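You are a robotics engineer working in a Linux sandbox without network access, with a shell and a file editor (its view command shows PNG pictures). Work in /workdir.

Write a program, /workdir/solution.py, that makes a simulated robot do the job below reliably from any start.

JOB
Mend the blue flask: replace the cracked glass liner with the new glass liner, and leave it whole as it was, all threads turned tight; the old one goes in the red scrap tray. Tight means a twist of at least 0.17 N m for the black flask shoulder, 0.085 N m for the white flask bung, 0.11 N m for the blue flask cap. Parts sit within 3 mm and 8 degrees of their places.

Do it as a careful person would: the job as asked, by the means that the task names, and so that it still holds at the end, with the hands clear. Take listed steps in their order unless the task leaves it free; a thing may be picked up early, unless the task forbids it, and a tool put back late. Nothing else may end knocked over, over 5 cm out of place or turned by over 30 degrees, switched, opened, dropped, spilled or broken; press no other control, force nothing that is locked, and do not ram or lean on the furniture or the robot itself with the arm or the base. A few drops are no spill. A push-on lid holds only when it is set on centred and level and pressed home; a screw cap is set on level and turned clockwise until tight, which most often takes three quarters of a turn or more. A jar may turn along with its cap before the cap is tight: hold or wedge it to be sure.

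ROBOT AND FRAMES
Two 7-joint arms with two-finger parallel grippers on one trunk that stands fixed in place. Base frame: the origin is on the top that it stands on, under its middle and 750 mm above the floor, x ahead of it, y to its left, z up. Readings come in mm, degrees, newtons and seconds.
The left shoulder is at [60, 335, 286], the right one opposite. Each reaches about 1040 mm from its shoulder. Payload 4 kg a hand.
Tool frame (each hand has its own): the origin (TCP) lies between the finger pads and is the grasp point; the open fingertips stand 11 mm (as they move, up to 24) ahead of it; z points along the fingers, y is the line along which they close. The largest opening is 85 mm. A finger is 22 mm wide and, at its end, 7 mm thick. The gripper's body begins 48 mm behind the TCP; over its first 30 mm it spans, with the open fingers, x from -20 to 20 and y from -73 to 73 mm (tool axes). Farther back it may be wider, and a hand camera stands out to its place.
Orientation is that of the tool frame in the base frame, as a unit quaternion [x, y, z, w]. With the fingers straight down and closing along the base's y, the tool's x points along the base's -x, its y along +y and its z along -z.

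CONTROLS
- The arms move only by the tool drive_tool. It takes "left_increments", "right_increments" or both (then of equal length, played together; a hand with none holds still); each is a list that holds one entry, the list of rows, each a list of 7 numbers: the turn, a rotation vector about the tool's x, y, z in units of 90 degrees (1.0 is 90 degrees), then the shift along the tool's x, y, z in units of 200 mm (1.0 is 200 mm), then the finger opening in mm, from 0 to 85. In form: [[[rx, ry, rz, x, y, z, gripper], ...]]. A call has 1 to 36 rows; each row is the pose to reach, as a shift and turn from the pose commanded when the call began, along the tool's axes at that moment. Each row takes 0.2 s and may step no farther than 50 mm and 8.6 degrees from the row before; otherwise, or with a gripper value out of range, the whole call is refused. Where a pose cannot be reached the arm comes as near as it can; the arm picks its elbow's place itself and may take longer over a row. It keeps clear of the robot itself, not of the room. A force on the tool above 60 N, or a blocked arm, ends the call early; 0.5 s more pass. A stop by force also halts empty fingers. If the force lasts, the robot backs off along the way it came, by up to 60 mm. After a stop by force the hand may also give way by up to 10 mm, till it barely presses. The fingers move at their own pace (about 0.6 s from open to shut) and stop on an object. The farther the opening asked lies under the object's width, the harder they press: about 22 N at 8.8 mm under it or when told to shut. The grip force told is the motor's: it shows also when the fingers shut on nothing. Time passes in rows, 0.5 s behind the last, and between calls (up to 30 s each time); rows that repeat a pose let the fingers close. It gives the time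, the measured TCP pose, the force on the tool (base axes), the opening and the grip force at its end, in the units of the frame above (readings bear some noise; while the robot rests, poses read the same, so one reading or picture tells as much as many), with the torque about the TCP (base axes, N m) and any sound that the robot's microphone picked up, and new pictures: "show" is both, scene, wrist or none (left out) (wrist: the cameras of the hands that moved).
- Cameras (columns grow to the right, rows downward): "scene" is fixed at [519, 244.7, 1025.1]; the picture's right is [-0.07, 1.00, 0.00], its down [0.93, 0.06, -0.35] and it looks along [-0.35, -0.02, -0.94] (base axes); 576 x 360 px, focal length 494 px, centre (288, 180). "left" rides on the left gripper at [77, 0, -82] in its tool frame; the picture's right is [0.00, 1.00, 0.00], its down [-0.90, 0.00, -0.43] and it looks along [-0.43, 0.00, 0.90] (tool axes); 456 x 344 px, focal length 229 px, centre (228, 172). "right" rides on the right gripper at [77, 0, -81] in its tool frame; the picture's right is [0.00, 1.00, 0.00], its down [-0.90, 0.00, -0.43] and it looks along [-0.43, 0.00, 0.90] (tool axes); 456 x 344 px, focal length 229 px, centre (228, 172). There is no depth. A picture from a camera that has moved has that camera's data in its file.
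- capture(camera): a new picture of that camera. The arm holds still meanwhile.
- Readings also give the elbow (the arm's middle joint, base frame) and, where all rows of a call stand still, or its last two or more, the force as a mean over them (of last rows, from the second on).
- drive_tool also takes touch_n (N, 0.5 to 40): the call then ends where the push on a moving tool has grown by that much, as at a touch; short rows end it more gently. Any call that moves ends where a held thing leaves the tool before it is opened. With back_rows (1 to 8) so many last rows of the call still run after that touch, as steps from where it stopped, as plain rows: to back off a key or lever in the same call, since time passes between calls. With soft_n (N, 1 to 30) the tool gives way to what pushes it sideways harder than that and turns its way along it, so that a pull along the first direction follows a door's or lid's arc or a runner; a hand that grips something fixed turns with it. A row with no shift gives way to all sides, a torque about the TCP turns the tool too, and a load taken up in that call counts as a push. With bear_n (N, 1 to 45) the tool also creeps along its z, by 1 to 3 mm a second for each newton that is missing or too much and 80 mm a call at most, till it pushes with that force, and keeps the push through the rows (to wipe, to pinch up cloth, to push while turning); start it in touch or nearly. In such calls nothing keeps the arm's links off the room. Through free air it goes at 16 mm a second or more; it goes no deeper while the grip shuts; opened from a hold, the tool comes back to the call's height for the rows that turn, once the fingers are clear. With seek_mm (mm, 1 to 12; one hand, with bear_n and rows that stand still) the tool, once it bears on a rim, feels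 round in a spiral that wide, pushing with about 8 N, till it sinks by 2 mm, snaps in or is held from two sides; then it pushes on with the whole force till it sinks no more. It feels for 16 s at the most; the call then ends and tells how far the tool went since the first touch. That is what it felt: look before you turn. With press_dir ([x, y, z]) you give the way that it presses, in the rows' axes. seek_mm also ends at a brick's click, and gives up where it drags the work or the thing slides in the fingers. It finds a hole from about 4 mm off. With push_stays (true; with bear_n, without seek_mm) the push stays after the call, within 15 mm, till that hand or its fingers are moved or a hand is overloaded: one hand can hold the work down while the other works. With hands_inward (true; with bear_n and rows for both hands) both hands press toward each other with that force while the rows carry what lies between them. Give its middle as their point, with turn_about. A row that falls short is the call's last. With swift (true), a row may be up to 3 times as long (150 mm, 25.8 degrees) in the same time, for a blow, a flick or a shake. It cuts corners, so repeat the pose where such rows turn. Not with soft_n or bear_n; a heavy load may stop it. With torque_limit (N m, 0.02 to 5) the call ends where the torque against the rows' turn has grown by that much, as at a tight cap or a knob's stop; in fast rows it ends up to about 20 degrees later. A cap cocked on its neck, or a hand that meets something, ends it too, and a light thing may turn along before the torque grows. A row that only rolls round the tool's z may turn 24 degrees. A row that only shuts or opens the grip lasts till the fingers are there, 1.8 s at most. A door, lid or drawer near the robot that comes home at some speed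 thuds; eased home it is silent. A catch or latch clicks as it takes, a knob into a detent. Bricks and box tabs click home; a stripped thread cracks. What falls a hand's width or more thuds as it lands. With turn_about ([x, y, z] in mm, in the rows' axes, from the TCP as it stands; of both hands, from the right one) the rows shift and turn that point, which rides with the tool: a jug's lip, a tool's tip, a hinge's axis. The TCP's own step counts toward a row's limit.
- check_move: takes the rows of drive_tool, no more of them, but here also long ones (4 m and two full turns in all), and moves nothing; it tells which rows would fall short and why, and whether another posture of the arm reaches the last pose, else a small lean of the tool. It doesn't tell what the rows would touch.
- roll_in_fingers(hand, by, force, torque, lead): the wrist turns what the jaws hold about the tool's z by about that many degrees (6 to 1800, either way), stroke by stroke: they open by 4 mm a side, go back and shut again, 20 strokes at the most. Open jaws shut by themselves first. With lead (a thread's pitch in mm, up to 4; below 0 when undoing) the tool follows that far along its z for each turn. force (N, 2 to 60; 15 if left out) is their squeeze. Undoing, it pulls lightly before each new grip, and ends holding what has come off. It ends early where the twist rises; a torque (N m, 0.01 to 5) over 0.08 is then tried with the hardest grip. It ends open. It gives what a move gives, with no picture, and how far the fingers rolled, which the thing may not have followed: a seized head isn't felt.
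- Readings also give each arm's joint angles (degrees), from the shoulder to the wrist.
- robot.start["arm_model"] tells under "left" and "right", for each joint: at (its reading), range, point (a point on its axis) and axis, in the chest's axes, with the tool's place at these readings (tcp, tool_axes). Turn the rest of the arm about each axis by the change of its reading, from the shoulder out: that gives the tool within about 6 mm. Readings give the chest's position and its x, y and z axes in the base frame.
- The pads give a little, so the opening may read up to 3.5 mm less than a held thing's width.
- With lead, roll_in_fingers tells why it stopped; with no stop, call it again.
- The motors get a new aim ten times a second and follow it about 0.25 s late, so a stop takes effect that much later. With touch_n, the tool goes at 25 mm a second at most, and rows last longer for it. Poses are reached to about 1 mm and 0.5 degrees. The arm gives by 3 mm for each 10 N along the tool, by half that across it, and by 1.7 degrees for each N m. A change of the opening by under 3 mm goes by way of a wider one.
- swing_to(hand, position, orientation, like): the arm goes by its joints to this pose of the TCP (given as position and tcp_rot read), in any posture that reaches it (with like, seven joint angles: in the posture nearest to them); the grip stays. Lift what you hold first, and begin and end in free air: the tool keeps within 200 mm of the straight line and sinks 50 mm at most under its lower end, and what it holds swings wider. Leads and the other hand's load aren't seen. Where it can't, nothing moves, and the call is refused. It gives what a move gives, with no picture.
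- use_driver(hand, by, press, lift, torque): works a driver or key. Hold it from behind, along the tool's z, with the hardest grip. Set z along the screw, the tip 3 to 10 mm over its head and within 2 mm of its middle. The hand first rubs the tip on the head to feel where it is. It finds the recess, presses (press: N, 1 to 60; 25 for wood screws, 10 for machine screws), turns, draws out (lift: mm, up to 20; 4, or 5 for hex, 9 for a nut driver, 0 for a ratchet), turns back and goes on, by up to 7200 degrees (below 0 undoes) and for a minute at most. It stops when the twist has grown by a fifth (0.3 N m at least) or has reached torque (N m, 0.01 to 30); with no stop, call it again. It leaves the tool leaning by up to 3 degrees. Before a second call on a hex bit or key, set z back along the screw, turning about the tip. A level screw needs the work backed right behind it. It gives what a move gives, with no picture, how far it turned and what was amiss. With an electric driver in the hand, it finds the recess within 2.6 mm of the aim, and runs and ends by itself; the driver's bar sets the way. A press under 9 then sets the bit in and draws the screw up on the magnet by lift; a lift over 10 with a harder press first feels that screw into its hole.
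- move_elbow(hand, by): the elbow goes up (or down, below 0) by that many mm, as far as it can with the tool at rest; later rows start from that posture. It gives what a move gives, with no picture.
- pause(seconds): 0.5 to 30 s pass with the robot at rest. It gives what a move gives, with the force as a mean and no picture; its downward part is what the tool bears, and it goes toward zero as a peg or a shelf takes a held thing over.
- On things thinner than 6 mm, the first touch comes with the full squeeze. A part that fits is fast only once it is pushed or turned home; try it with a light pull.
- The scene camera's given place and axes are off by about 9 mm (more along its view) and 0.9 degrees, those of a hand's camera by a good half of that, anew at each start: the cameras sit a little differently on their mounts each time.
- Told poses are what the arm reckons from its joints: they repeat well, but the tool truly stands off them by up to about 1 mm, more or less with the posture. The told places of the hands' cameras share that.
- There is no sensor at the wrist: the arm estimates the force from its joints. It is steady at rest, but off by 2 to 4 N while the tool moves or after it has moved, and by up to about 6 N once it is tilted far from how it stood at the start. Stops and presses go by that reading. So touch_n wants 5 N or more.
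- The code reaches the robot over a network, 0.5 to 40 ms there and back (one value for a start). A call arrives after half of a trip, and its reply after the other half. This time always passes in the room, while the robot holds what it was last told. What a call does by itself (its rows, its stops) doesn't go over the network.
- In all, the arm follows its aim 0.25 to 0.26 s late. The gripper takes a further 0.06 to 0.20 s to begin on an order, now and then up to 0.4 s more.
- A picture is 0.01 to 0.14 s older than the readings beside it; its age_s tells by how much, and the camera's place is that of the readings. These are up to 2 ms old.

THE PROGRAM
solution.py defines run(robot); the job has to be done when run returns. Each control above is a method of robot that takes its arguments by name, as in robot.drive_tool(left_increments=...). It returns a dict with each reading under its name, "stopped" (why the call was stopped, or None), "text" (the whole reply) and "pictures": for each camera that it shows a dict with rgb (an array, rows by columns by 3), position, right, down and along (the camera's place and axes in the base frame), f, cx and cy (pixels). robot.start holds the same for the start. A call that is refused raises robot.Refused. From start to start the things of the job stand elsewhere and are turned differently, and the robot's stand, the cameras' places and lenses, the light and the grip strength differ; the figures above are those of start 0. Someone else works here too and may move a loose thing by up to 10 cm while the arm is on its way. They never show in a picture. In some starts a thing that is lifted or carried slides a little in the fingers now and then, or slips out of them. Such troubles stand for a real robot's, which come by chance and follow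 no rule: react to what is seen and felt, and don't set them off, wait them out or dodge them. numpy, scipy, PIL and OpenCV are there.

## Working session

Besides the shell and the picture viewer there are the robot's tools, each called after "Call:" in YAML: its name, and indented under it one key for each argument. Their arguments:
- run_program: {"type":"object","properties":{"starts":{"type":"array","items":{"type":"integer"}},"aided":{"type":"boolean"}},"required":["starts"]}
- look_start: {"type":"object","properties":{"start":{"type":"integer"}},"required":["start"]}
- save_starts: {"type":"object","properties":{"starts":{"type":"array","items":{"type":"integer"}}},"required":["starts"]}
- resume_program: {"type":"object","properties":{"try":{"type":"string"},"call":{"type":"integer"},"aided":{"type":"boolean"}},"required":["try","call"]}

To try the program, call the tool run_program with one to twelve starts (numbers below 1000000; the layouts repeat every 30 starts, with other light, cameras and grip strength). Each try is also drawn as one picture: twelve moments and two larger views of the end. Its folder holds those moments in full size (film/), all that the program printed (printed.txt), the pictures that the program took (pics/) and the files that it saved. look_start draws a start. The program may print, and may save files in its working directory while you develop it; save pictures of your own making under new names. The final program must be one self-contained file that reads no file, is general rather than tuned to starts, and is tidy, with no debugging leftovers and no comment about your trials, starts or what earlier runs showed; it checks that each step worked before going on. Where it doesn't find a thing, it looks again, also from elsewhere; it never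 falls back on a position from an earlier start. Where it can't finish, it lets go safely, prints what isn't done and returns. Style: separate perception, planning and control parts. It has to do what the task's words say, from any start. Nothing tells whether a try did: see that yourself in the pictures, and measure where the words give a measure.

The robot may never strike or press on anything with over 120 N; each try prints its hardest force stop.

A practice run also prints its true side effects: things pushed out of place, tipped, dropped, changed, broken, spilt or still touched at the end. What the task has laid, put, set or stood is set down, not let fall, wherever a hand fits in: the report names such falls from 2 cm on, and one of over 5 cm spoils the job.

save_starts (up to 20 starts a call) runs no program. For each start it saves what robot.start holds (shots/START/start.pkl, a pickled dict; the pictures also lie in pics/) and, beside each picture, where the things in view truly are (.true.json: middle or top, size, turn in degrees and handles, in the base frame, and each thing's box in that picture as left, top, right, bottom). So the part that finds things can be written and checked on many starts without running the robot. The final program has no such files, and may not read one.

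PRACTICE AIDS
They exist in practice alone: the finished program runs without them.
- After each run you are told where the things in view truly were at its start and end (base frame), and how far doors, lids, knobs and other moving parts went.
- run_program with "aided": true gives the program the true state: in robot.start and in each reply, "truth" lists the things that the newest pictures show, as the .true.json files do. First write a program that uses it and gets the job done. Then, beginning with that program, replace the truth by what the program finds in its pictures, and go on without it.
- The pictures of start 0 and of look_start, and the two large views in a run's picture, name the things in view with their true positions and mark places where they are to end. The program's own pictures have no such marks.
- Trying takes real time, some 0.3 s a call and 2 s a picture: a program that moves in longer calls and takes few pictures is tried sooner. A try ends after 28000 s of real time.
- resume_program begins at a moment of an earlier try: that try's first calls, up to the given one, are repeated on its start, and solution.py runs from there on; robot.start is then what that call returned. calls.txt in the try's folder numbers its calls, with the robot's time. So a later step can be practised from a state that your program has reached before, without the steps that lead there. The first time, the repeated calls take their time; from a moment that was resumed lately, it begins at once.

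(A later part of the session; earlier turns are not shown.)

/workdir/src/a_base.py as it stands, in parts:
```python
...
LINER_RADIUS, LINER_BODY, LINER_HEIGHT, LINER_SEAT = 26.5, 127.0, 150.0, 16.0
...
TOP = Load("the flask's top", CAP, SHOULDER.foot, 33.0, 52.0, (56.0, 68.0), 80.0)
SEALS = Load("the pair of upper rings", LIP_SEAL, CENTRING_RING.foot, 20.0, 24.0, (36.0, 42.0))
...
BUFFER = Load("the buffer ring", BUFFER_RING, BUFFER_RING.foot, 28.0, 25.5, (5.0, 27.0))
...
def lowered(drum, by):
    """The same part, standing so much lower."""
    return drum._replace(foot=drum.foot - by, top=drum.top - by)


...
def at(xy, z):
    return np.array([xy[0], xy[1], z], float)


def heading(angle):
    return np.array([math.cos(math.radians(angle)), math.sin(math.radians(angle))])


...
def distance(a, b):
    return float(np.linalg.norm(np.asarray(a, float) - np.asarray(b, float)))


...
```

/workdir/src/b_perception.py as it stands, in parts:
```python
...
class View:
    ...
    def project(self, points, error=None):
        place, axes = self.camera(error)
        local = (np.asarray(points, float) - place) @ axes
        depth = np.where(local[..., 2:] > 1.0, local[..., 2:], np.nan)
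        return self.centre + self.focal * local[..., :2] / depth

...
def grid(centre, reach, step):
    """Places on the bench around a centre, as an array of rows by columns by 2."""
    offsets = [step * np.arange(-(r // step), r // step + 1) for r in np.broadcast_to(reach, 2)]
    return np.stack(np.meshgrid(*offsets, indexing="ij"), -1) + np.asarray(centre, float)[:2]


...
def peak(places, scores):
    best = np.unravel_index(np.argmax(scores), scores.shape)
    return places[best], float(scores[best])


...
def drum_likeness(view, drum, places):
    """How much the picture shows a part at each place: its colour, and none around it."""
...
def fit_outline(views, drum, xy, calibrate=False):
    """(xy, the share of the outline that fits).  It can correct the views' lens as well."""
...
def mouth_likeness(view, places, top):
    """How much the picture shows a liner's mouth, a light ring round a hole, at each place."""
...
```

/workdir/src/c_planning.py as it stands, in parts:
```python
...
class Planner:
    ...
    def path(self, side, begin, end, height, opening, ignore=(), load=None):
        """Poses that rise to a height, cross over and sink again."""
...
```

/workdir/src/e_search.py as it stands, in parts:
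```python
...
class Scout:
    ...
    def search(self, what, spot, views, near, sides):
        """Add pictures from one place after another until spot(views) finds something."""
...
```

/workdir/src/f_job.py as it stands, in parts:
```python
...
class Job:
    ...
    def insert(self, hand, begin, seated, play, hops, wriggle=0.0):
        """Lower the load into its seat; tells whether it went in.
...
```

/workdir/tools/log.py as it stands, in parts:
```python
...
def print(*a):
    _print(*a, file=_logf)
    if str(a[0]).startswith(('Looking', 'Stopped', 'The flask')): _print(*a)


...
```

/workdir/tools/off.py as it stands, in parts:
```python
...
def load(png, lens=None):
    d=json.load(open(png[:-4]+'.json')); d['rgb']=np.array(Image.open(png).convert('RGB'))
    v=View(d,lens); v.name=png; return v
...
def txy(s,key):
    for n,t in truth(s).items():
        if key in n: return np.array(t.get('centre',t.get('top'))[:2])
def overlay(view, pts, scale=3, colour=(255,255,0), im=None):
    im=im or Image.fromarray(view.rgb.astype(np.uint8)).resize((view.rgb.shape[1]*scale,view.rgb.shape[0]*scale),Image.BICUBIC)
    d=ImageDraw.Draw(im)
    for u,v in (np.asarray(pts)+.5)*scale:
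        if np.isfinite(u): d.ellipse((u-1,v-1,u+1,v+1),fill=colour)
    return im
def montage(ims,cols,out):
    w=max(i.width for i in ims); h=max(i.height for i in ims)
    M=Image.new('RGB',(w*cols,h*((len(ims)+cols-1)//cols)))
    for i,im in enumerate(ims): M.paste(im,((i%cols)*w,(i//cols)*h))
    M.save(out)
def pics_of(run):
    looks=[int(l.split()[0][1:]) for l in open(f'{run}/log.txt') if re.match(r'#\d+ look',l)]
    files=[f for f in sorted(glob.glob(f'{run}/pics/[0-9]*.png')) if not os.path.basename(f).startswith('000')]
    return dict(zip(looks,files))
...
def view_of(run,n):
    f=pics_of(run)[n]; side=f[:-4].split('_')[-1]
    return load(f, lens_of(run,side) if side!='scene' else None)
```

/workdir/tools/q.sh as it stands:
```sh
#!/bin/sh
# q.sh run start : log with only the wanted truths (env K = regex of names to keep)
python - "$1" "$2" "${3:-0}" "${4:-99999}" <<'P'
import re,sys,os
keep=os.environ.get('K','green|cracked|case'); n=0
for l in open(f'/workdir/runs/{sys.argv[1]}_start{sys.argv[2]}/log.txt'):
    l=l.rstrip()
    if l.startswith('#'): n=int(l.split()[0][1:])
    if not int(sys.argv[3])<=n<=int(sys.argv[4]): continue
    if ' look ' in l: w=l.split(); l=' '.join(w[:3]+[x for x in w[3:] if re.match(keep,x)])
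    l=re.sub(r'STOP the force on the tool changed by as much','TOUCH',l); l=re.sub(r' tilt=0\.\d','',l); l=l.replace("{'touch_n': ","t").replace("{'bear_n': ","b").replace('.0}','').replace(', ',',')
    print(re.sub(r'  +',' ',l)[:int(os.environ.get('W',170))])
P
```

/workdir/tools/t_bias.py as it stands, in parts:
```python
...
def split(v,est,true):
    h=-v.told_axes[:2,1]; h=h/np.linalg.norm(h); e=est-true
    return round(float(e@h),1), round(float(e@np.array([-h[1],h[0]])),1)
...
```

View /workdir/view/a.png

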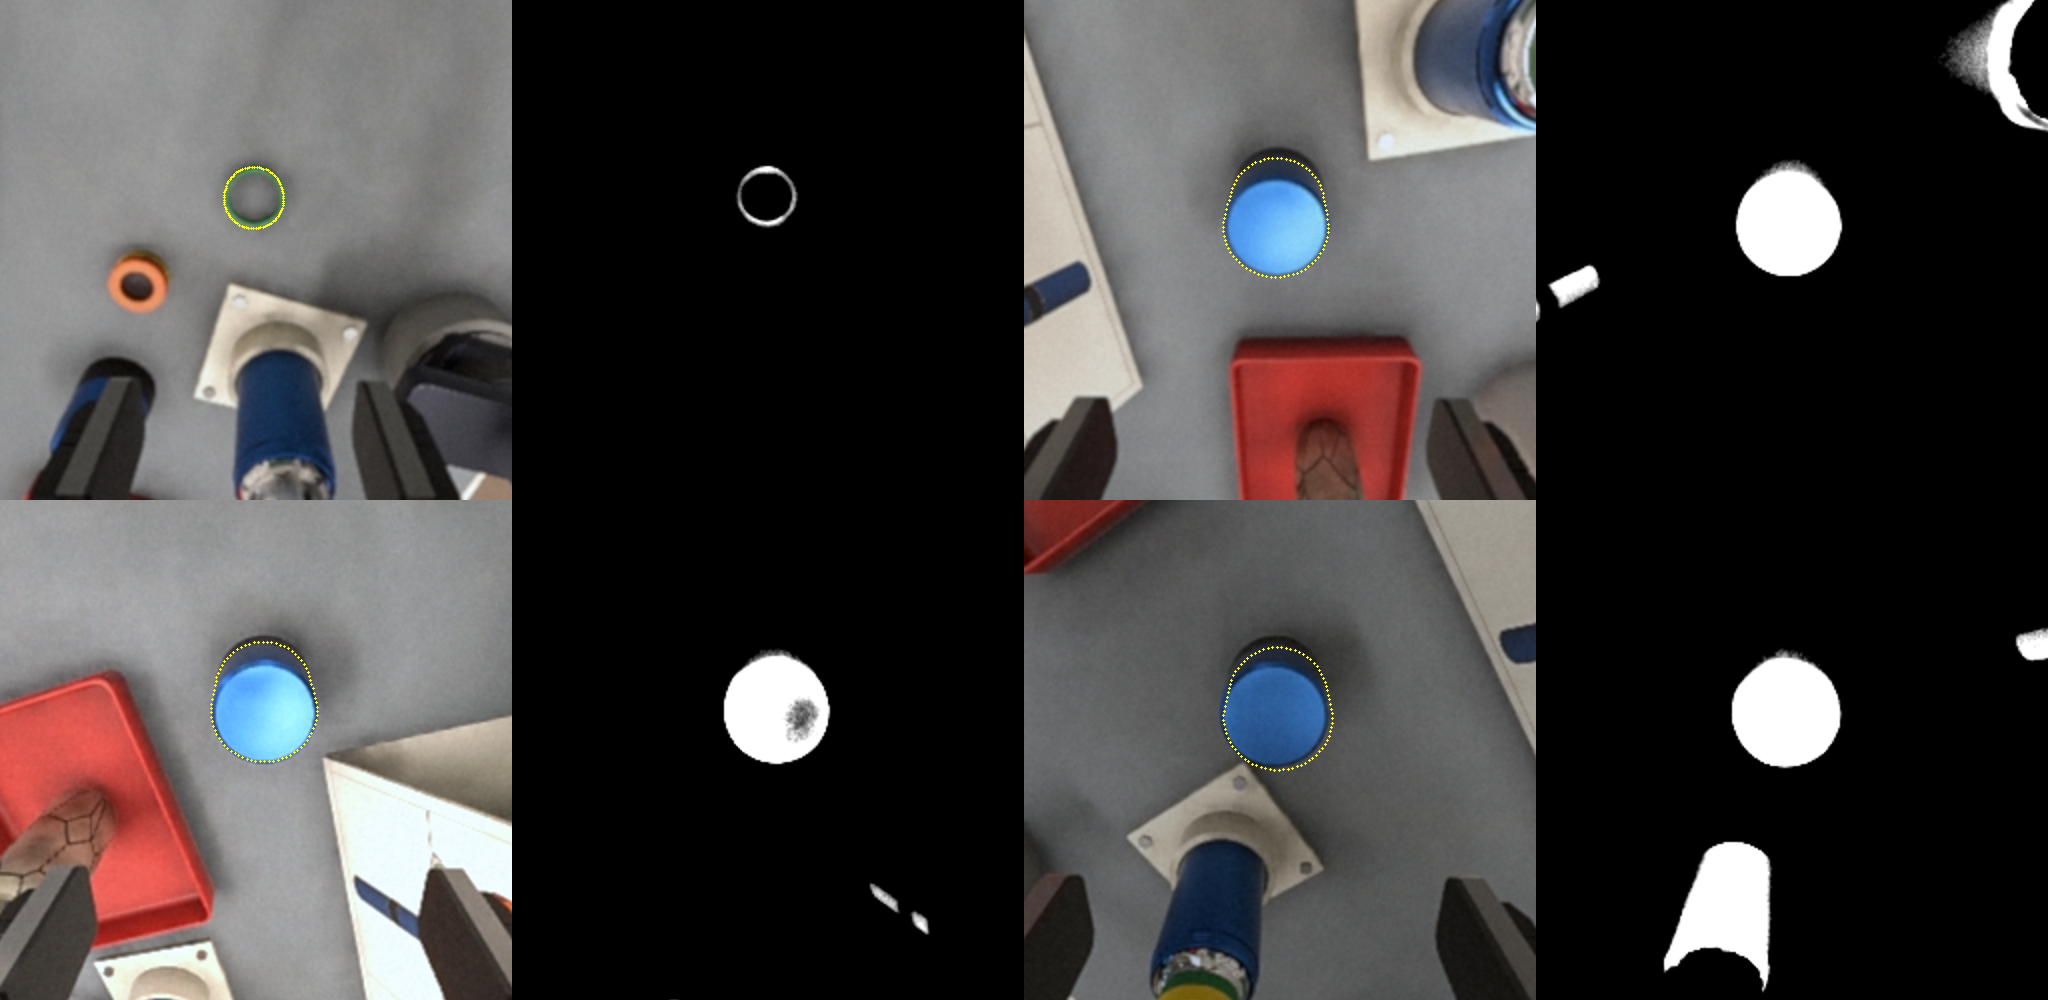

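```bash
cd /workdir; cat > tools/t_hover.py <<'E'
import sys; sys.path.insert(0,'/workdir/tools')
from off import *
for run in sorted(glob.glob('/workdir/runs/06[04]_*')):
    if not os.path.exists(run+'/state1.pkl'): continue
    L=open(run+'/log.txt').read().splitlines(); P=pics_of(run)
    for i,l in enumerate(L):
        m=re.match(r'DBG hover (the buffer ring|the pair|the flask)|Looking again: (the buffer ring|the pair|the flask).*not where',l)
        if not m: continue
        nm=m.group(1) or m.group(2); ld={'the buffer ring':BUFFER,'the pair':SEALS,'the flask':TOP}[nm]; key={'the buffer ring':'green','the pair':'orange','the flask':'cap'}[nm]
        looks=[x for x in L[max(0,i-4):i] if re.match(r'#\d+ look',x)]
        out=[]
        for x in looks[-2:] if m.group(1) else looks[-1:]:
            n=int(x.split()[0][1:]); t=re.search(key+r':(\[.*?\])',x)
            if not t or n not in P: continue
            xy=np.array(eval(t.group(1))[:2],float); v=view_of(run,n); d=lowered(ld.drum,ld.seat)
            far=v.told_place[2]>280
            places=grid(xy+(1.3,0.4),45.0 if far else 8.0,1.5 if d.bore else 4.0); p,lk=peak(places,drum_likeness(v,d,places)); f,sh=fit_outline([v],d,p)
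            out.append(f"z={v.told_place[2]:.0f} lk={lk:.2f} sh={sh:.2f} rough={(p-xy).round(1)} fit={(f-xy).round(1)}")
        print(run[-11:],key,'OK ' if m.group(1) else 'BAD',' | '.join(out))
E
python tools/t_hover.py
```

```text
060_start33 green OK  z=318 lk=0.74 sh=0.64 rough=[-0.2 -1.1] fit=[-1.  -0.8] | z=137 lk=0.97 sh=0.94 rough=[-1.7  0.4] fit=[-0.9  0.3]
060_start33 orange OK  z=318 lk=1.00 sh=0.86 rough=[-1.7 -1.1] fit=[-1.   0.7] | z=148 lk=1.00 sh=0.74 rough=[-1.7 -1.1] fit=[-0.6  0.5]
060_start33 cap OK  z=317 lk=0.83 sh=0.44 rough=[-2.7  4.4] fit=[-0.9 -1.5] | z=203 lk=0.91 sh=0.64 rough=[1.3 0.4] fit=[-0.7 -0. ]
060_start38 green OK  z=318 lk=0.62 sh=0.35 rough=[-1.7  0.4] fit=[-1.7 -0.1] | z=137 lk=0.96 sh=0.79 rough=[2.8 3.4] fit=[3.4 2.3]
060_start38 green OK  z=318 lk=0.66 sh=0.39 rough=[-1.7 -1.1] fit=[-1.4 -0.3] | z=137 lk=0.98 sh=0.81 rough=[-1.7  0.4] fit=[-1.2 -0.6]
060_start38 orange OK  z=318 lk=1.00 sh=0.82 rough=[-1.7  0.4] fit=[-0.3 -1.3] | z=149 lk=1.00 sh=0.93 rough=[-1.7 -1.1] fit=[-0.7 -1.1]
060_start38 cap BAD z=317 lk=0.99 sh=0.30 rough=[-2.7 -3.6] fit=[-1.1  1.1]
060_start38 cap OK  z=316 lk=0.99 sh=0.33 rough=[-2.7 -3.6] fit=[-0.8  0.9] | z=201 lk=0.91 sh=0.66 rough=[-2.7  0.4] fit=[-1.  -0.1]
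060_start39 green OK  z=317 lk=0.71 sh=0.59 rough=[-1.7  0.4] fit=[-1.5  0.6] | z=136 lk=0.98 sh=0.80 rough=[-1.7  0.4] fit=[-1.  -0.2]
060_start39 orange OK  z=317 lk=1.00 sh=0.89 rough=[-0.2  0.4] fit=[ 0.4 -1.7] | z=148 lk=1.00 sh=0.86 rough=[-0.2 -1.1] fit=[ 1.3 -2. ]
060_start39 cap OK  z=317 lk=0.92 sh=0.33 rough=[-2.7 -3.6] fit=[-0.1  0. ] | z=203 lk=0.92 sh=0.59 rough=[-2.7  0.4] fit=[-0.2  0.1]
060_start42 green OK  z=317 lk=0.72 sh=0.66 rough=[-0.2  0.4] fit=[-1.1 -0.3] | z=136 lk=0.99 sh=0.90 rough=[-0.2 -1.1] fit=[-0.2 -1.2]
060_start42 orange OK  z=319 lk=1.00 sh=0.70 rough=[-1.7  0.4] fit=[-0.4 -0.1] | z=149 lk=1.00 sh=0.88 rough=[-0.2 -1.1] fit=[ 0.3 -1.7]
060_start42 cap OK  z=317 lk=0.86 sh=0.38 rough=[5.3 0.4] fit=[ 0.1 -0.8] | z=202 lk=0.91 sh=0.56 rough=[ 1.3 -3.6] fit=[-0.3 -0.7]
060_start43 green OK  z=317 lk=0.72 sh=0.56 rough=[-3.2 -1.1] fit=[-2.4 -0.5] | z=136 lk=0.98 sh=0.91 rough=[-1.7 -1.1] fit=[-1.7 -1.3]
060_start43 orange OK  z=317 lk=1.00 sh=0.68 rough=[-1.7  0.4] fit=[-0.7 -0.8] | z=147 lk=1.00 sh=0.96 rough=[-1.7  0.4] fit=[-0.7 -1.1]
060_start43 cap OK  z=318 lk=0.97 sh=0.41 rough=[-2.7 -3.6] fit=[-1.6 -0.5] | z=202 lk=0.89 sh=0.54 rough=[-2.7 -3.6] fit=[-1.8 -0.2]
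060_start48 green OK  z=317 lk=0.83 sh=0.79 rough=[-0.2  0.4] fit=[-0.3  0.4] | z=136 lk=0.99 sh=0.96 rough=[-0.2  0.4] fit=[-0.6 -0.1]
060_start48 orange OK  z=318 lk=1.00 sh=0.78 rough=[1.3 0.4] fit=[-0.4  0.6] | z=148 lk=1.00 sh=1.00 rough=[-1.7  0.4] fit=[-0.9  0.2]
060_start48 cap OK  z=317 lk=0.92 sh=0.40 rough=[ 1.3 -3.6] fit=[0.6 1.2] | z=202 lk=0.93 sh=0.64 rough=[-2.7  0.4] fit=[-0.4  0.1]
064_start32 green BAD z=320 lk=0.45 sh=0.29 rough=[ 1.3 -1.1] fit=[ 1.3 -0.9]
064_start32 green BAD z=321 lk=0.45 sh=0.17 rough=[ 1.3 -1.1] fit=[ 1.6 -2.9]
064_start32 green BAD z=321 lk=0.45 sh=0.26 rough=[1.3 0.4] fit=[2.6 0.2]
064_start32 green BAD z=321 lk=0.45 sh=0.23 rough=[ 1.3 -1.1] fit=[ 0.7 -1.3]
064_start32 green BAD z=320 lk=0.46 sh=0.24 rough=[ 1.3 -1.1] fit=[2.  0.1]
064_start32 green BAD z=324 lk=0.45 sh=0.26 rough=[1.3 0.4] fit=[ 1.5 -1.8]
064_start34 green OK  z=317 lk=0.76 sh=0.76 rough=[ 1.3 -1.1] fit=[ 1.9 -0.4] | z=136 lk=0.97 sh=0.94 rough=[1.3 0.4] fit=[ 1.3 -0.2]
064_start34 orange OK  z=317 lk=1.00 sh=0.94 rough=[1.3 0.4] fit=[ 2.5 -1.4] | z=147 lk=1.00 sh=0.74 rough=[ 1.3 -1.1] fit=[ 2.  -0.8]
064_start34 cap OK  z=317 lk=0.84 sh=0.59 rough=[-2.7  0.4] fit=[ 2.  -0.2] | z=202 lk=0.89 sh=0.59 rough=[ 1.3 -3.6] fit=[ 2.1 -0.2]
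064_start35 green OK  z=318 lk=0.66 sh=0.38 rough=[ 1.3 -1.1] fit=[ 0.9 -1.5] | z=136 lk=0.99 sh=0.81 rough=[ 1.3 -1.1] fit=[ 0.8 -1. ]
064_start35 orange OK  z=318 lk=1.00 sh=0.82 rough=[ 1.3 -2.6] fit=[ 0.8 -0.3] | z=148 lk=1.00 sh=0.80 rough=[-0.2 -1.1] fit=[ 1.2 -0.7]
064_start36 green BAD z=317 lk=0.57 sh=0.19 rough=[-0.2 -2.6] fit=[-0.2 -2.8]
064_start36 green BAD z=318 lk=0.56 sh=0.29 rough=[-0.2 -2.6] fit=[-0.7 -2.6]
064_start36 green BAD z=318 lk=0.61 sh=0.30 rough=[-0.2 -2.6] fit=[-1.  -2.3]
064_start36 green BAD z=318 lk=0.53 sh=0.00 rough=[-0.2 -2.6] fit=[ 0.2 -0. ]
064_start36 green OK  z=318 lk=0.62 sh=0.25 rough=[-0.2 -1.1] fit=[-0.5 -0.1] | z=137 lk=0.95 sh=0.72 rough=[-0.2 -1.1] fit=[ 0.2 -1.1]
064_start36 orange OK  z=317 lk=1.00 sh=0.66 rough=[-0.2 -1.1] fit=[ 1.2 -2. ] | z=148 lk=1.00 sh=0.90 rough=[-0.2 -2.6] fit=[ 1.  -2.1]
064_start36 cap BAD z=317 lk=0.87 sh=0.34 rough=[1.3 4.4] fit=[-0.4 -2.2]
064_start36 cap BAD z=317 lk=0.89 sh=0.19 rough=[1.3 4.4] fit=[-0.6 -1.9]
064_start36 cap BAD z=316 lk=0.89 sh=0.26 rough=[1.3 4.4] fit=[-0.9 -1.8]
064_start36 cap BAD z=317 lk=0.86 sh=0.29 rough=[-2.7  0.4] fit=[ 2.  -1.3]
064_start36 cap BAD z=317 lk=0.88 sh=0.21 rough=[1.3 4.4] fit=[-0.6 -2. ]
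064_start36 cap BAD z=317 lk=0.87 sh=0.30 rough=[-2.7  0.4] fit=[ 1.9 -1. ]
064_start37 green OK  z=319 lk=0.76 sh=0.66 rough=[-1.7  1.9] fit=[-1.6  1.5] | z=138 lk=0.99 sh=0.96 rough=[-1.7  1.9] fit=[-1.4  1.3]
064_start37 orange OK  z=319 lk=1.00 sh=0.84 rough=[-0.2  0.4] fit=[-0.6  1.7] | z=150 lk=1.00 sh=0.84 rough=[-1.7  1.9] fit=[-0.2  2. ]
064_start37 cap OK  z=317 lk=0.85 sh=0.46 rough=[1.3 0.4] fit=[-0.3  1.5] | z=203 lk=0.94 sh=0.68 rough=[1.3 4.4] fit=[-0.6  1.2]
064_start40 green OK  z=317 lk=0.73 sh=0.41 rough=[-1.7  1.9] fit=[-0.6  1.8] | z=136 lk=0.97 sh=0.96 rough=[-1.7  1.9] fit=[-1.   2.1]
064_start40 orange OK  z=318 lk=1.00 sh=0.80 rough=[-0.2  0.4] fit=[-0.2  2.7] | z=149 lk=1.00 sh=0.86 rough=[-0.2  1.9] fit=[-0.1  2.6]
064_start40 cap BAD z=316 lk=0.97 sh=0.26 rough=[-2.7  0.4] fit=[0.4 3.3]
064_start40 cap OK  z=317 lk=0.97 sh=0.29 rough=[-2.7  0.4] fit=[0.8 3.6] | z=201 lk=0.94 sh=0.57 rough=[1.3 0.4] fit=[-0.5  2.8]
064_start55 green OK  z=318 lk=0.77 sh=0.80 rough=[-0.2 -1.1] fit=[-0.7 -0.7] | z=137 lk=1.00 sh=0.99 rough=[-0.2  0.4] fit=[0.1 0. ]
064_start55 orange OK  z=318 lk=1.00 sh=0.85 rough=[-1.7 -1.1] fit=[-0.4 -0.4] | z=149 lk=1.00 sh=0.95 rough=[-1.7 -1.1] fit=[ 0.4 -0.4]
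064_start55 cap OK  z=317 lk=0.86 sh=0.49 rough=[1.3 4.4] fit=[-0.7 -1.3] | z=202 lk=0.91 sh=0.57 rough=[1.3 0.4] fit=[-1.1 -0.2]
064_start61 green OK  z=318 lk=0.83 sh=0.66 rough=[ 2.8 -1.1] fit=[ 2.4 -0.4] | z=137 lk=0.97 sh=0.95 rough=[1.3 0.4] fit=[1.4 0.8]
064_start61 orange OK  z=318 lk=1.00 sh=0.84 rough=[-0.2  0.4] fit=[-0.4 -0.1] | z=149 lk=1.00 sh=0.72 rough=[-0.2 -1.1] fit=[-0.  -0.7]
064_start61 cap OK  z=317 lk=0.95 sh=0.59 rough=[5.3 0.4] fit=[1.3 0.8] | z=202 lk=0.90 sh=0.44 rough=[1.3 4.4] fit=[1.7 1.1]
064_start80 green OK  z=317 lk=0.71 sh=0.54 rough=[-1.7  0.4] fit=[-1.1 -0.5] | z=136 lk=0.97 sh=0.86 rough=[ 1.3 -1.1] fit=[ 0.4 -0.6]
064_start80 orange OK  z=317 lk=1.00 sh=0.80 rough=[2.8 0.4] fit=[1.1 0.1] | z=148 lk=1.00 sh=0.80 rough=[-0.2 -1.1] fit=[-0.2 -0.5]
064_start80 cap BAD z=318 lk=0.93 sh=0.28 rough=[-2.7 -3.6] fit=[0.6 0.7]
064_start80 cap OK  z=319 lk=0.93 sh=0.34 rough=[-2.7 -3.6] fit=[1.  0.5] | z=203 lk=0.92 sh=0.57 rough=[-2.7  0.4] fit=[-0.1 -0.3]
```

```bash
cd /workdir; K='cap|shoulder|green' W=200 tools/q.sh 064 32 76 150; grep -h "slipped\|left the tool\|not on the fingers\|not between" runs/0[56]*/log.txt | cut -c1-150 | head -30; ls -d runs/0[56]* | wc -l
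```

```text
#76 [193.2] r n=7 b3 p=[176.9,-101.0,170.3] yaw=-176 F=[1.3,1.0,3.0] w=58.9 head pan,tilt: [12.0,66.3]
#77 [194.1] r n=1 p=[176.0,-101.2,169.3] yaw=-176 F=[0.8,0.0,-0.4] w=79.9 head pan,tilt: [12.0,66.3]
#78 [195.5] r n=4 p=[176.2,-101.0,177.9] yaw=-116 F=[0.1,-0.9,-0.8] w=79.9 head pan,tilt: [12.0,66.3]
#79 [196.4] r n=2 p=[175.9,-100.9,176.8] yaw=-117 F=[0.7,-0.5,-0.3] w=79.9 head pan,tilt: [12.0,66.3]
#80 [198.0] r n=1 p=[176.0,-100.8,177.0] yaw=-117 F=[0.3,-0.5,-0.1] w=59.9 head pan,tilt: [12.0,66.3]
#81 [198.8] r n=1 p=[176.0,-100.8,177.0] yaw=-117 F=[0.3,-0.3,-0.2] w=59.9 head pan,tilt: [12.0,66.3]
#82 [201.3] r n=10 p=[175.8,-101.5,226.5] yaw=-117 F=[1.4,-1.7,-1.0] w=59.9 head pan,tilt: [12.0,66.3]
#83 [203.2] r n=3 p=[175.6,-101.1,299.7] yaw=-117 F=[0.6,0.3,0.9] w=0.0 STOP the held thing left the tool; the comman head pan,tilt: [12.0,66.3] | heard: thud
Looking again: the flask's top slipped out of the fingers.
#84 [204.5] r n=1 p=[175.6,-101.1,299.7] yaw=-117 F=[0.4,0.3,1.0] w=80.5 head pan,tilt: [12.0,66.3]
#85 [205.5] r n=2 p=[175.6,-101.2,299.6] yaw=-117 F=[0.5,0.4,1.7] w=80.5 head pan,tilt: [12.0,66.3]
#86 [206.2] r n=1 p=[175.6,-101.1,299.7] yaw=-117 F=[0.5,0.3,1.8] w=80.5 head pan,tilt: [12.0,66.3]
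#87 [212.1] r n=27 p=[176.2,-101.3,234.7] yaw=-247 F=[0.8,-0.9,0.7] w=80.5 head pan,tilt: [12.0,66.3]
#88 [214.9] move_r n=0 {'by': 137.38817869257605} p=[176.0,-101.2,234.8] yaw=-247 F=[1.6,-0.9,0.1] w=80.5 head pan,tilt: [12.0,66.3]
#89 look right green:[175,-101,143]y-84t0 shoulder:[89,-31,49]y-128t180 cap:[89,-31,24]y-128t180
#90 [220.9] r n=27 p=[176.0,-101.2,234.4] yaw=-117 F=[1.0,-1.2,-0.6] w=80.5 head pan,tilt: [12.0,66.3]
#91 look right green:[175,-101,143]y-84t0 shoulder:[89,-31,49]y-128t180 cap:[89,-31,24]y-128t180
#92 [226.9] r n=27 p=[176.4,-101.1,234.3] yaw=13 F=[0.9,-1.3,0.6] w=80.5 head pan,tilt: [12.0,66.3]
#93 look right green:[175,-101,143]y-84t0 shoulder:[89,-31,49]y-128t180 cap:[89,-31,24]y-128t180
#94 [231.7] r n=21 p=[175.8,-100.9,329.8] yaw=13 F=[0.4,-0.5,-0.8] w=80.5 head pan,tilt: [12.0,66.3]
#95 look right green:[175,-101,143]y-84t0 shoulder:[89,-31,49]y-128t180 cap:[89,-31,24]y-128t180
#96 [237.7] r n=27 p=[175.6,-101.0,329.6] yaw=-117 F=[1.0,-0.8,0.3] w=80.5 head pan,tilt: [12.0,66.3]
#97 [240.0] move_r n=0 {'by': 129.42660437259917} p=[175.5,-100.9,329.7] yaw=-117 F=[0.9,-0.9,0.9] w=80.5 right hand out of reach,approached as far as the arm can: row 1 | head pan,tilt: [12.0,66.3]
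#98 look right green:[175,-101,143]y-84t0 shoulder:[89,-31,49]y-128t180 cap:[89,-31,24]y-128t180
#99 [245.9] r n=27 p=[175.5,-101.0,329.7] yaw=-247 F=[0.9,-0.5,0.6] w=80.5 head pan,tilt: [12.0,66.3]
#100 [248.2] move_r n=0 {'by': 130.56343111419437} p=[175.4,-100.9,329.9] yaw=-247 F=[1.6,-0.9,-1.2] w=80.5 right hand out of reach,approached as far as the arm can: row 1 | head pan,tilt: [12.0,66.3]
#101 look right green:[175,-101,143]y-84t0 shoulder:[89,-31,49]y-128t180 cap:[89,-31,24]y-128t180
STEP 1 take the top off after call 101
STEP 2 take the upper rings off after call 101
#102 [249.6] r n=1 p=[175.4,-101.0,329.9] yaw=-247 F=[1.4,-1.0,-1.3] w=56.3 head pan,tilt: [12.0,66.3]
#103 [255.5] r n=27 p=[176.4,-101.1,235.0] yaw=-117 F=[0.1,-1.3,0.9] w=56.3 head pan,tilt: [12.0,66.3]
#104 [256.4] r n=2 p=[175.5,-101.4,215.2] yaw=-117 F=[0.9,-0.8,0.7] w=56.3 head pan,tilt: [12.0,66.3]
#105 [258.8] r n=9 t7 p=[176.2,-101.9,172.1] yaw=-117 F=[0.2,-1.5,1.3] w=56.3 head pan,tilt: [12.0,66.3]
#106 [260.2] r n=1 p=[176.2,-101.9,172.2] yaw=-117 F=[0.1,-1.8,1.4] w=40.3 head pan,tilt: [12.0,66.3]
#107 [262.1] r n=7 p=[175.5,-101.0,215.2] yaw=-117 F=[1.6,0.0,0.0] w=40.3 head pan,tilt: [12.0,66.3]
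#108 [267.3] r n=23 p=[290.5,83.2,74.1] yaw=-49 F=[0.3,-0.6,1.2] w=40.3 head pan,tilt: [12.0,66.3]
#109 [270.9] r n=15 t7 p=[290.9,83.6,24.4] yaw=-49 F=[1.1,-0.5,0.9] w=40.3 TOUCH head pan,tilt: [12.0,66.3]
DBG set down the pair of upper rings 24.4 24.0
#110 [271.9] r n=1 p=[290.9,83.7,24.3] yaw=-49 F=[1.3,-1.0,0.8] w=56.0 head pan,tilt: [12.0,66.3]
#111 [273.8] r n=7 p=[289.8,83.9,234.9] yaw=-49 F=[0.0,-0.9,0.2] w=56.0 head pan,tilt: [12.0,66.3]
STEP 3 take the buffer ring off after call 111
#112 [274.5] r n=1 p=[289.8,84.0,234.7] yaw=-49 F=[0.2,-1.2,0.3] w=56.0 head pan,tilt: [12.0,66.3]
#113 [278.9] r n=19 p=[176.0,-100.7,235.4] yaw=13 F=[0.3,-0.9,1.1] w=56.0 head pan,tilt: [12.0,66.3]
#114 look right green:[176,-101,143]y-84t0 shoulder:[89,-31,49]y-128t180 cap:[89,-31,24]y-128t180
#115 [284.9] r n=27 p=[176.1,-100.7,235.2] yaw=-117 F=[0.1,-0.9,-1.0] w=56.0 head pan,tilt: [12.0,66.3]
#116 look right green:[176,-101,143]y-84t0 shoulder:[89,-31,49]y-128t180 cap:[89,-31,24]y-128t180
#117 [290.8] r n=27 p=[176.1,-100.6,235.3] yaw=-247 F=[0.3,-0.6,-0.4] w=56.0 head pan,tilt: [12.0,66.3]
#118 look right green:[176,-101,143]y-84t0 shoulder:[89,-31,49]y-128t180 cap:[89,-31,24]y-128t180
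DBG neck [ 176.63127419 -101.89904663]
DBG perch 0.92 Perch(middle=array([ 176.63127419,-101.89904663, 143.5 ]),,toward=0.0)
#119 [292.0] r n=1 p=[176.1,-100.6,235.3] yaw=-247 F=[0.3,-0.8,-0.5] w=46.1 head pan,tilt: [12.0,66.3]
#120 [298.0] r n=27 p=[176.2,-101.5,234.9] yaw=-117 F=[0.7,-0.8,1.0] w=46.1 head pan,tilt: [12.0,66.3]
#121 [298.9] r n=2 p=[176.3,-102.0,214.9] yaw=-117 F=[0.4,-0.8,1.3] w=46.1 head pan,tilt: [12.0,66.3]
#122 [301.9] r n=12 t7 p=[176.5,-101.5,159.6] yaw=-117 F=[1.0,-1.7,1.9] w=46.1 head pan,tilt: [12.0,66.3]
#123 [302.8] r n=1 p=[176.0,-100.9,160.2] yaw=-117 F=[0.2,-0.5,4.0] w=40.3 head pan,tilt: [12.0,66.3]
#124 [303.9] r n=3 p=[177.0,-100.0,175.3] yaw=-117 tilt=6.1 F=[0.6,-0.2,0.0] w=40.3 head pan,tilt: [12.0,66.3]
#125 [305.4] r n=2 p=[176.7,-99.9,189.9] yaw=-117 tilt=6.0 F=[0.2,0.0,-1.8] w=37.6 head pan,tilt: [12.0,66.3]
#126 [306.4] r n=2 p=[176.1,-101.6,190.1] yaw=-117 F=[0.1,-0.4,-0.6] w=36.7 head pan,tilt: [12.0,66.3]
DBG strip 6.0 190.1 36.7
#127 [308.2] r n=1 p=[176.3,-100.3,191.7] yaw=-117 F=[-1.0,-0.1,2.2] w=18.4 head pan,tilt: [12.0,66.3]
DBG stripped 191.7 18.4
#128 [309.6] r n=4 p=[176.1,-101.8,214.9] yaw=-117 F=[0.6,0.0,-0.2] w=18.4 head pan,tilt: [12.0,66.3]
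#129 [315.8] r n=30 p=[265.6,192.1,149.7] yaw=-231 F=[-0.3,-1.1,-1.3] w=0.0 STOP the held thing left the tool; the comman head pan,tilt: [12.0,66.3] | heard: thud
Looking again: the buffer ring slipped out of the fingers.
#130 [316.9] r n=1 p=[265.5,193.0,152.5] yaw=-231 F=[0.2,-1.7,-0.2] w=55.6 head pan,tilt: [12.0,66.3]
#131 [318.2] r n=4 p=[266.2,192.2,238.2] yaw=-231 F=[0.2,-1.5,0.5] w=55.6 head pan,tilt: [12.0,66.3]
#132 [319.0] r n=1 p=[266.0,192.2,237.7] yaw=-231 F=[0.5,-1.7,0.4] w=55.6 head pan,tilt: [12.0,66.3]
#133 [323.7] r n=21 p=[265.5,192.6,332.8] yaw=-241 F=[-0.2,-0.8,-0.5] w=55.6 head pan,tilt: [12.0,66.3]
#134 look right green:[215,349,10]y-115t162 shoulder:[89,-31,49]y-128t180 cap:[89,-31,24]y-128t180
#135 [329.7] r n=27 p=[265.4,192.1,333.1] yaw=-112 F=[0.9,-0.8,0.0] w=55.6 head pan,tilt: [12.0,66.3]
#136 look right green:[215,349,10]y-115t162 shoulder:[89,-31,49]y-128t180 cap:[89,-31,24]y-128t180
#137 [335.7] r n=27 p=[265.9,192.4,333.2] yaw=19 F=[-0.3,-0.8,0.3] w=55.6 head pan,tilt: [12.0,66.3]
#138 look right green:[215,349,10]y-115t162 shoulder:[89,-31,49]y-128t180 cap:[89,-31,24]y-128t180
STEP 3 take the buffer ring off after call 138
STEP 4 put the cracked liner in the scrap tray after call 138
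#139 [337.0] r n=1 p=[265.9,192.4,333.3] yaw=19 F=[-0.2,-0.8,0.2] w=55.6 head pan,tilt: [12.0,66.3]
#140 [342.9] r n=27 p=[176.7,-101.3,236.2] yaw=-117 F=[1.2,-0.2,0.3] w=55.6 head pan,tilt: [12.0,66.3]
#141 [343.9] r n=2 p=[176.3,-101.3,216.7] yaw=-117 F=[-0.4,0.3,1.1] w=55.6 head pan,tilt: [12.0,66.3]
#142 [344.8] r n=2 p=[177.3,-102.2,214.4] yaw=-116 F=[0.7,-0.9,0.7] w=55.6 head pan,tilt: [12.0,66.3]
#143 [347.3] r n=10 t7 p=[177.0,-102.1,166.8] yaw=-116 F=[0.2,-0.9,2.4] w=55.6 head pan,tilt: [12.0,66.3]
#144 [348.5] r n=1 p=[176.8,-102.3,166.9] yaw=-116 F=[0.5,-0.7,2.3] w=34.0 head pan,tilt: [12.0,66.3]
#145 [352.0] r n=15 p=[177.2,-102.1,329.8] yaw=-116 F=[0.3,-0.4,-0.7] w=34.0 head pan,tilt: [12.0,66.3]
#146 [356.9] r n=22 p=[120.0,154.1,205.1] yaw=-157 F=[0.7,-1.5,-0.3] w=33.7 head pan,tilt: [12.0,66.3]
#147 look right shoulder:[89,-31,49]y-128t180 cap:[89,-31,24]y-128t180
#148 [360.7] r n=15 t7 p=[119.7,154.4,154.5] yaw=-157 F=[0.7,-0.9,0.7] w=33.7 TOUCH head pan,tilt: [12.0,66.3]
DBG set down the cracked liner 154.5 155.0
#149 [361.8] r n=1 p=[119.6,154.4,154.4] yaw=-157 F=[0.4,-0.6,0.4] w=56.0 head pan,tilt: [12.0,66.3]
#150 [363.1] r n=4 p=[120.1,154.3,235.6] yaw=-157 F=[-0.2,0.8,0.1] w=56.0 head pan,tilt: [12.0,66.3]
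STEP 5 put the new liner in after call 150
#98 [216.7] l n=2  p=[174.0, 650.2, 190.8] yaw=-110 tilt=0.1 F=[0.8, 2.4, 0.0] w=38.9 STOP the held thing left the tool; the comman 
Looking again: the buffer ring is not on the fingers.
#123 [297.6] l n=2  p=[174.5, 48.3, 190.7] yaw=-248 tilt=0.2 F=[0.5, 2.0, 0.3] w=34.4 STOP the held thing left the tool; the comman 
#120 [289.6] r n=16  p=[172.1, -10.6, 188.6] yaw=-109 tilt=19.8 F=[0.8, 0.1, 0.6] w=0.0 STOP the held thing left the tool; the comman heard: thud
#122 [291.7] r n=7  p=[170.9, -12.6, 193.6] yaw=-109 tilt=19.9 F=[-0.4, 0.5, -1.0] w=0.0 STOP the held thing left the tool; the comman 
RESULT peel -1 [0. 0.] 0 0.0 [40.6, 'stopped in row 11 (right hand): the held thing left the tool; the comm', np.float64(188.6), 0.0, 0.0, 'green:- cr
#177 [343.0] r n=4  p=[174.0, -0.9, 189.3] yaw=-110 tilt=0.3 F=[0.7, 1.8, 0.3] w=34.7 STOP the held thing left the tool; the comman 
RESULT peel -7.5 0 [-1.  1.] -1.5 [39.4, 'stopped in row 4 (right hand): the held thing left the tool; the comma', np.float64(189.3), 34.7, 'green:[17
#203 [374.0] r n=4  p=[175.4, -3.4, 191.2] yaw=-109 tilt=0.2 F=[2.6, 2.0, 3.0] w=37.4 STOP the held thing left the tool; the comman 
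RESULT peel 7.5 0 [ 1. -1.] 0 [39.4, 'stopped in row 4 (right hand): the held thing left the tool; the comma', np.float64(191.2), 37.4, 'green:[177,-1
#228 [403.1] r n=4  p=[173.8, -4.4, 193.3] yaw=-109 tilt=7.7 F=[1.5, -0.4, 0.6] w=37.4 STOP the held thing left the tool; the comman 
RESULT peel -7.5 5 [-1. -1.] 0 [39.8, 'stopped in row 3 (right hand): the held thing left the tool; the comma', np.float64(193.3), 37.4, 'green:[175,-
#83 [203.2] r n=3  p=[175.6, -101.1, 299.7] yaw=-117 tilt=0.2 F=[0.6, 0.3, 0.9] w=0.0 STOP the held thing left the tool; the comman head pan, tilt: [1
Looking again: the flask's top slipped out of the fingers.
#129 [315.8] r n=30  p=[265.6, 192.1, 149.7] yaw=-231 tilt=0.7 F=[-0.3, -1.1, -1.3] w=0.0 STOP the held thing left the tool; the comman head pan, tilt
Looking again: the buffer ring slipped out of the fingers.
#128 [295.4] r n=2  p=[178.0, 349.6, 191.1] yaw=-110 tilt=0.2 F=[-1.6, -1.0, 1.9] w=34.4 STOP the held thing left the tool; the comman 
#112 [260.7] l n=2  p=[174.8, -200.8, 190.0] yaw=-258 tilt=6.1 F=[1.0, 1.2, -1.8] w=34.1 STOP the held thing left the tool; the comman 
#117 [278.7] l n=1  p=[125.3, 47.9, 190.3] yaw=-257 tilt=0.2 F=[0.3, -0.9, 1.0] w=18.5 STOP the held thing left the tool; the comman 
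#123 [280.7] l n=2  p=[174.0, -100.3, 190.3] yaw=-255 tilt=6.1 F=[2.4, 1.0, 0.7] w=39.9 STOP the held thing left the tool; the comman 
#113 [262.8] l n=2  p=[172.5, -199.3, 190.3] yaw=-258 tilt=6.1 F=[0.1, -1.1, -0.7] w=34.6 STOP the held thing left the tool; the comman head pan, tilt
#120 [285.4] l n=2  p=[125.9, 48.4, 189.6] yaw=-257 tilt=5.6 F=[-0.1, 0.8, 0.0] w=37.1 STOP the held thing left the tool; the comman 
#132 [294.1] l n=2  p=[177.5, -302.1, 190.8] yaw=-210 tilt=6.1 F=[-1.2, 0.7, -2.1] w=34.8 STOP the held thing left the tool; the comman 
42
```

View /workdir/runs/064_start32/film.png

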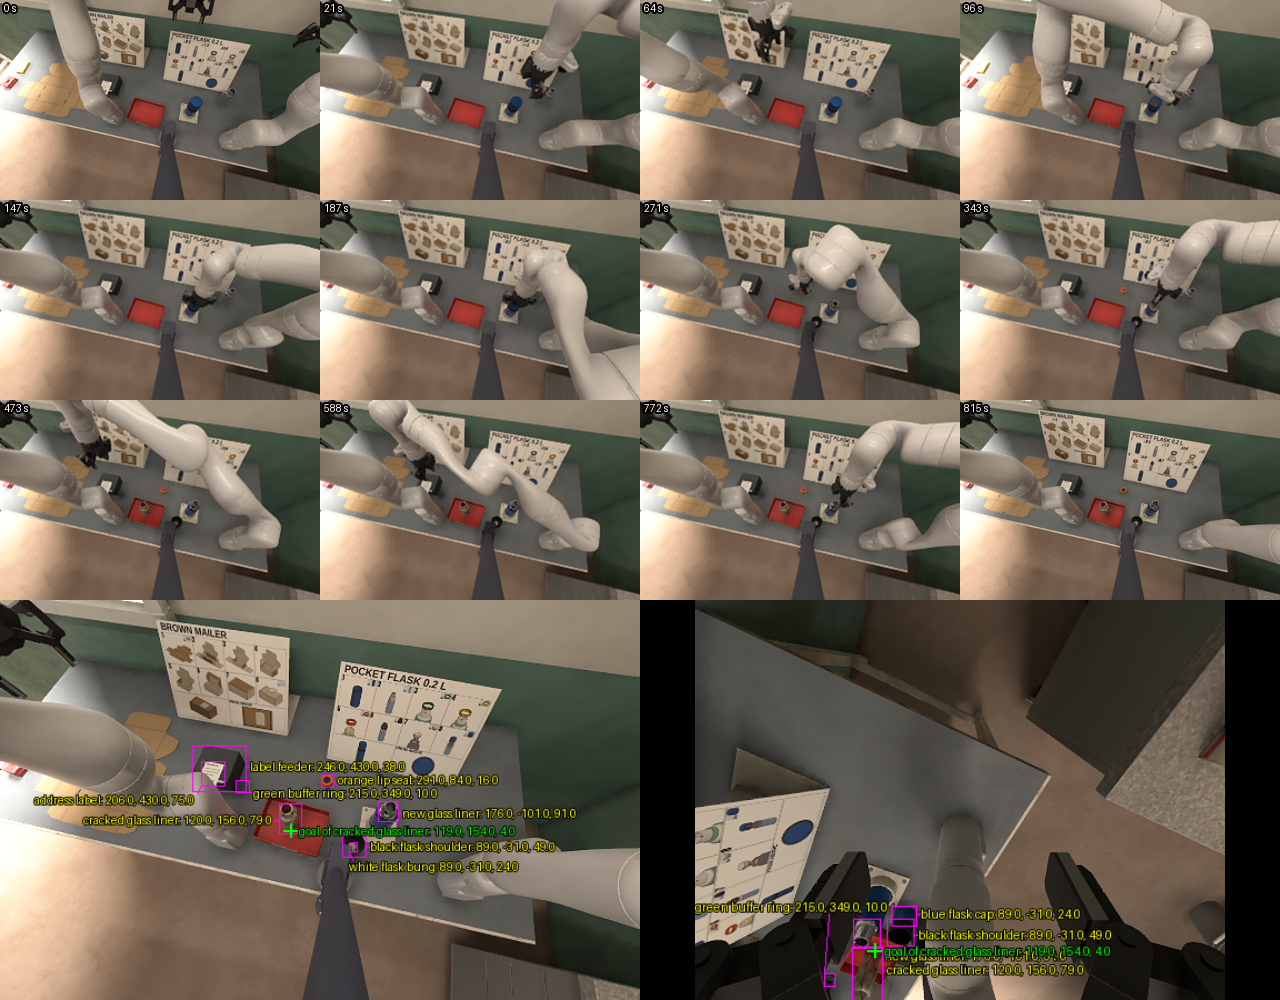

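```bash
cd /workdir; K=new W=130 tools/q.sh 064 56 | head -60; cat > tools/t_56.py <<'E'
import sys; sys.path.insert(0,'/workdir/tools')
from off import *
run='/workdir/runs/064_start56'; P=pics_of(run)
V=[load(f) for n,f in P.items() if 'scene' not in f]
xy=txy(56,'new glass'); fl=txy(56,'flask cap'); print(xy,fl,distance(xy,fl))
places=grid(xy,30.0,1.0)
for v in V:
    p,l=peak(places,mouth_likeness(v,places,LINER_HEIGHT)); print(v.name[-14:],v.told_place.round(),p-xy,round(l,2))
montage([overlay(v,v.project(np.array([at(xy+16*heading(a),150) for a in range(0,360,30)])),1) for v in V],5,'/workdir/view/a.png')
E
python tools/t_56.py; python - <<'E'
import sys; sys.path.insert(0,'/workdir/tools')
from off import *
print([(s,round(distance(txy(s,'new glass'),txy(s,'flask cap')))) for s in range(30) if txy(s,'new glass') is not None and txy(s,'flask cap') is not None])
E
```

```text
STEP 0 find the things after call 0
#1 [6.0] l n=27 p=[170.2,565.4,449.7] yaw=-115 F=[-0.5,1.9,0.6] w=85.0
#2 [8.9] swingl n=0 {'position': [170.2,565.4,449.7],'orientation': [0.844,0.537,0.0,0.0],'like': [-7.0,-12.0,44.0,88.0,9.0,101.0,
#3 [14.8] r n=27 p=[273.3,-413.8,430.9] yaw=-165 F=[-0.6,2.4,1.4] w=85.0
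#4 [18.2] r n=14 p=[169.7,-565.4,449.5] yaw=-245 F=[-0.2,1.5,0.7] w=85.0
#5 look scene new:[94,620,75]y19t0
#6 [24.4] l n=27 p=[175.0,650.1,329.9] yaw=-240 F=[-0.3,-1.3,1.2] w=85.0
#7 look left new:[94,620,75]y19t0
#8 [30.4] l n=27 p=[175.2,650.1,330.0] yaw=-110 F=[-1.2,0.9,0.5] w=85.0
#9 look left new:[94,620,75]y19t0
#10 [36.4] l n=27 p=[175.3,650.1,330.3] yaw=20 F=[0.2,1.1,-0.2] w=85.0
#11 look left new:[94,620,75]y19t0
#12 [40.9] l n=19 p=[174.7,649.7,235.3] yaw=20 F=[0.6,0.4,2.3] w=85.0
#13 look left new:[94,620,75]y19t0
#14 [46.9] l n=27 p=[174.7,650.0,235.2] yaw=-110 F=[0.1,-0.1,1.6] w=85.0
#15 look left new:[94,620,75]y19t0
#16 [52.9] l n=27 p=[174.7,649.9,235.0] yaw=-240 F=[-0.6,-0.8,0.1] w=85.0
#17 [55.8] move_l n=0 {'by': 167.36859658434014} p=[175.0,649.8,235.2] yaw=-240 F=[-0.2,0.9,0.0] w=85.0
#18 look left new:[94,620,75]y19t0
#19 [62.2] l n=21 p=[273.0,478.8,419.7] yaw=-265 F=[-1.8,1.3,0.7] w=85.0
#20 look left new:[94,620,75]y19t0
#21 [67.9] l n=19 p=[148.3,573.7,419.8] yaw=-230 F=[0.4,-0.8,-0.1] w=85.0
#22 look left new:[94,620,75]y19t0
#23 [75.6] l n=28 p=[148.9,574.3,419.7] yaw=-62 F=[-0.7,1.4,-0.5] w=85.0
#24 [78.7] l n=13 p=[148.8,574.5,419.3] yaw=10 F=[-0.7,0.9,-0.6] w=85.0
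#25 [81.4] move_l n=0 {'by': 67.34248882739212} p=[148.7,574.3,420.0] yaw=10 F=[-0.2,1.0,1.1] w=85.0
#26 look left new:[94,620,75]y19t0
#27 [89.1] l n=27 p=[176.5,649.2,420.0] yaw=-110 F=[-0.9,-0.1,0.1] w=85.0
#28 look left new:[94,620,75]y19t0
#29 [95.3] l n=19 p=[338.2,525.1,419.5] yaw=-145 F=[-1.2,0.7,0.4] w=85.0
#30 look left new:[94,620,75]y19t0
#31 [103.8] l n=29 p=[319.4,329.8,419.2] yaw=60 F=[-0.1,2.2,-0.4] w=85.0
#32 look left new:[94,620,75]y19t0
#33 [112.0] l n=27 p=[399.4,329.9,419.2] yaw=-180 F=[-0.3,0.7,-0.4] w=85.0
#34 look left new:[94,620,75]y19t0
#35 [118.7] l n=19 p=[338.2,134.5,418.8] yaw=-215 F=[1.3,0.6,0.5] w=85.0
#36 look left new:[94,620,75]y19t0
#37 [125.7] l n=19 p=[175.8,10.5,419.0] yaw=-250 F=[0.7,1.7,-1.2] w=85.0
#38 [127.5] move_l n=0 {'by': 47.89178893092867} p=[176.3,10.6,418.8] yaw=-250 F=[-0.4,2.0,-1.1] w=85.0
#39 look left new:[94,620,75]y19t0
#40 [135.2] l n=22 p=[273.1,180.5,419.4] yaw=25 F=[-1.0,-0.5,0.2] w=85.0
#41 [137.8] move_l n=0 {'by': 68.23251060347229} p=[273.0,180.4,419.6] yaw=25 F=[-0.7,-1.1,-0.1] w=85.0
#42 look left new:[94,620,75]y19t0
#43 [145.2] l n=19 p=[148.5,85.6,419.2] yaw=-10 F=[0.6,1.8,0.4] w=85.0
#44 look left new:[94,620,75]y19t0
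#45 [149.1] l n=1 p=[148.6,85.6,419.3] yaw=-10 F=[0.8,1.3,0.5] w=85.0
#46 [155.1] l n=27 p=[266.5,430.4,437.8] yaw=-200 F=[-0.5,0.2,0.0] w=85.0
#47 [158.8] l n=16 p=[169.3,565.0,450.0] yaw=-115 F=[0.0,0.2,-0.5] w=85.0
Stopped: the new liner is nowhere to be seen. Not done: find the things; take the top off; take the upper rings off; take the buff
[ 94. 620.] [175. 650.] 86.37708029332781
s/010_left.png [214. 583. 412.] [-2.  1.] 0.84
s/013_left.png [202. 722. 413.] [ 1. -3.] 0.7
s/016_left.png [104. 623. 413.] [2. 2.] 0.61
s/018_left.png [103. 623. 318.] [2. 2.] 0.66
s/021_left.png [201. 722. 318.] [ 2. -3.] 0.61
s/025_left.png [215. 583. 317.] [-1.  1.] 0.77
s/028_left.png [281. 401. 502.] [0. 0.] 0.79
s/031_left.png [199. 515. 502.] [-1. -1.] 0.72
s/037_left.png [ 74. 561. 503.] [1. 0.] 0.66
s/040_left.png [204. 721. 502.] [ 1. -2.] 0.73
s/043_left.png [402. 569. 502.] [ 0. -2.] 0.79
s/046_left.png [282. 262. 501.] [ 2. -1.] 0.8
s/049_left.png [477. 330. 502.] [ 0. -2.] 0.35
s/052_left.png [402.  90. 501.] [-3. -4.] 0.35
s/056_left.png [203. -62. 501.] [  0. -22.] 0.15
s/060_left.png [204. 148. 502.] [-30. -30.] 0.0
s/063_left.png [ 73.  98. 502.] [-30. -30.] 0.0
[(0, 117), (1, 131), (2, 225), (3, 264), (4, 180), (5, 302), (6, 265), (7, 176), (8, 122), (9, 240), (10, 205), (11, 166), (12, 134), (13, 98), (14, 146), (15, 85), (16, 134), (17, 154), (18, 133), (19, 87), (20, 272), (21, 203), (22, 147), (23, 131), (24, 187), (25, 233), (26, 86), (27, 262), (28, 159), (29, 270)]
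```

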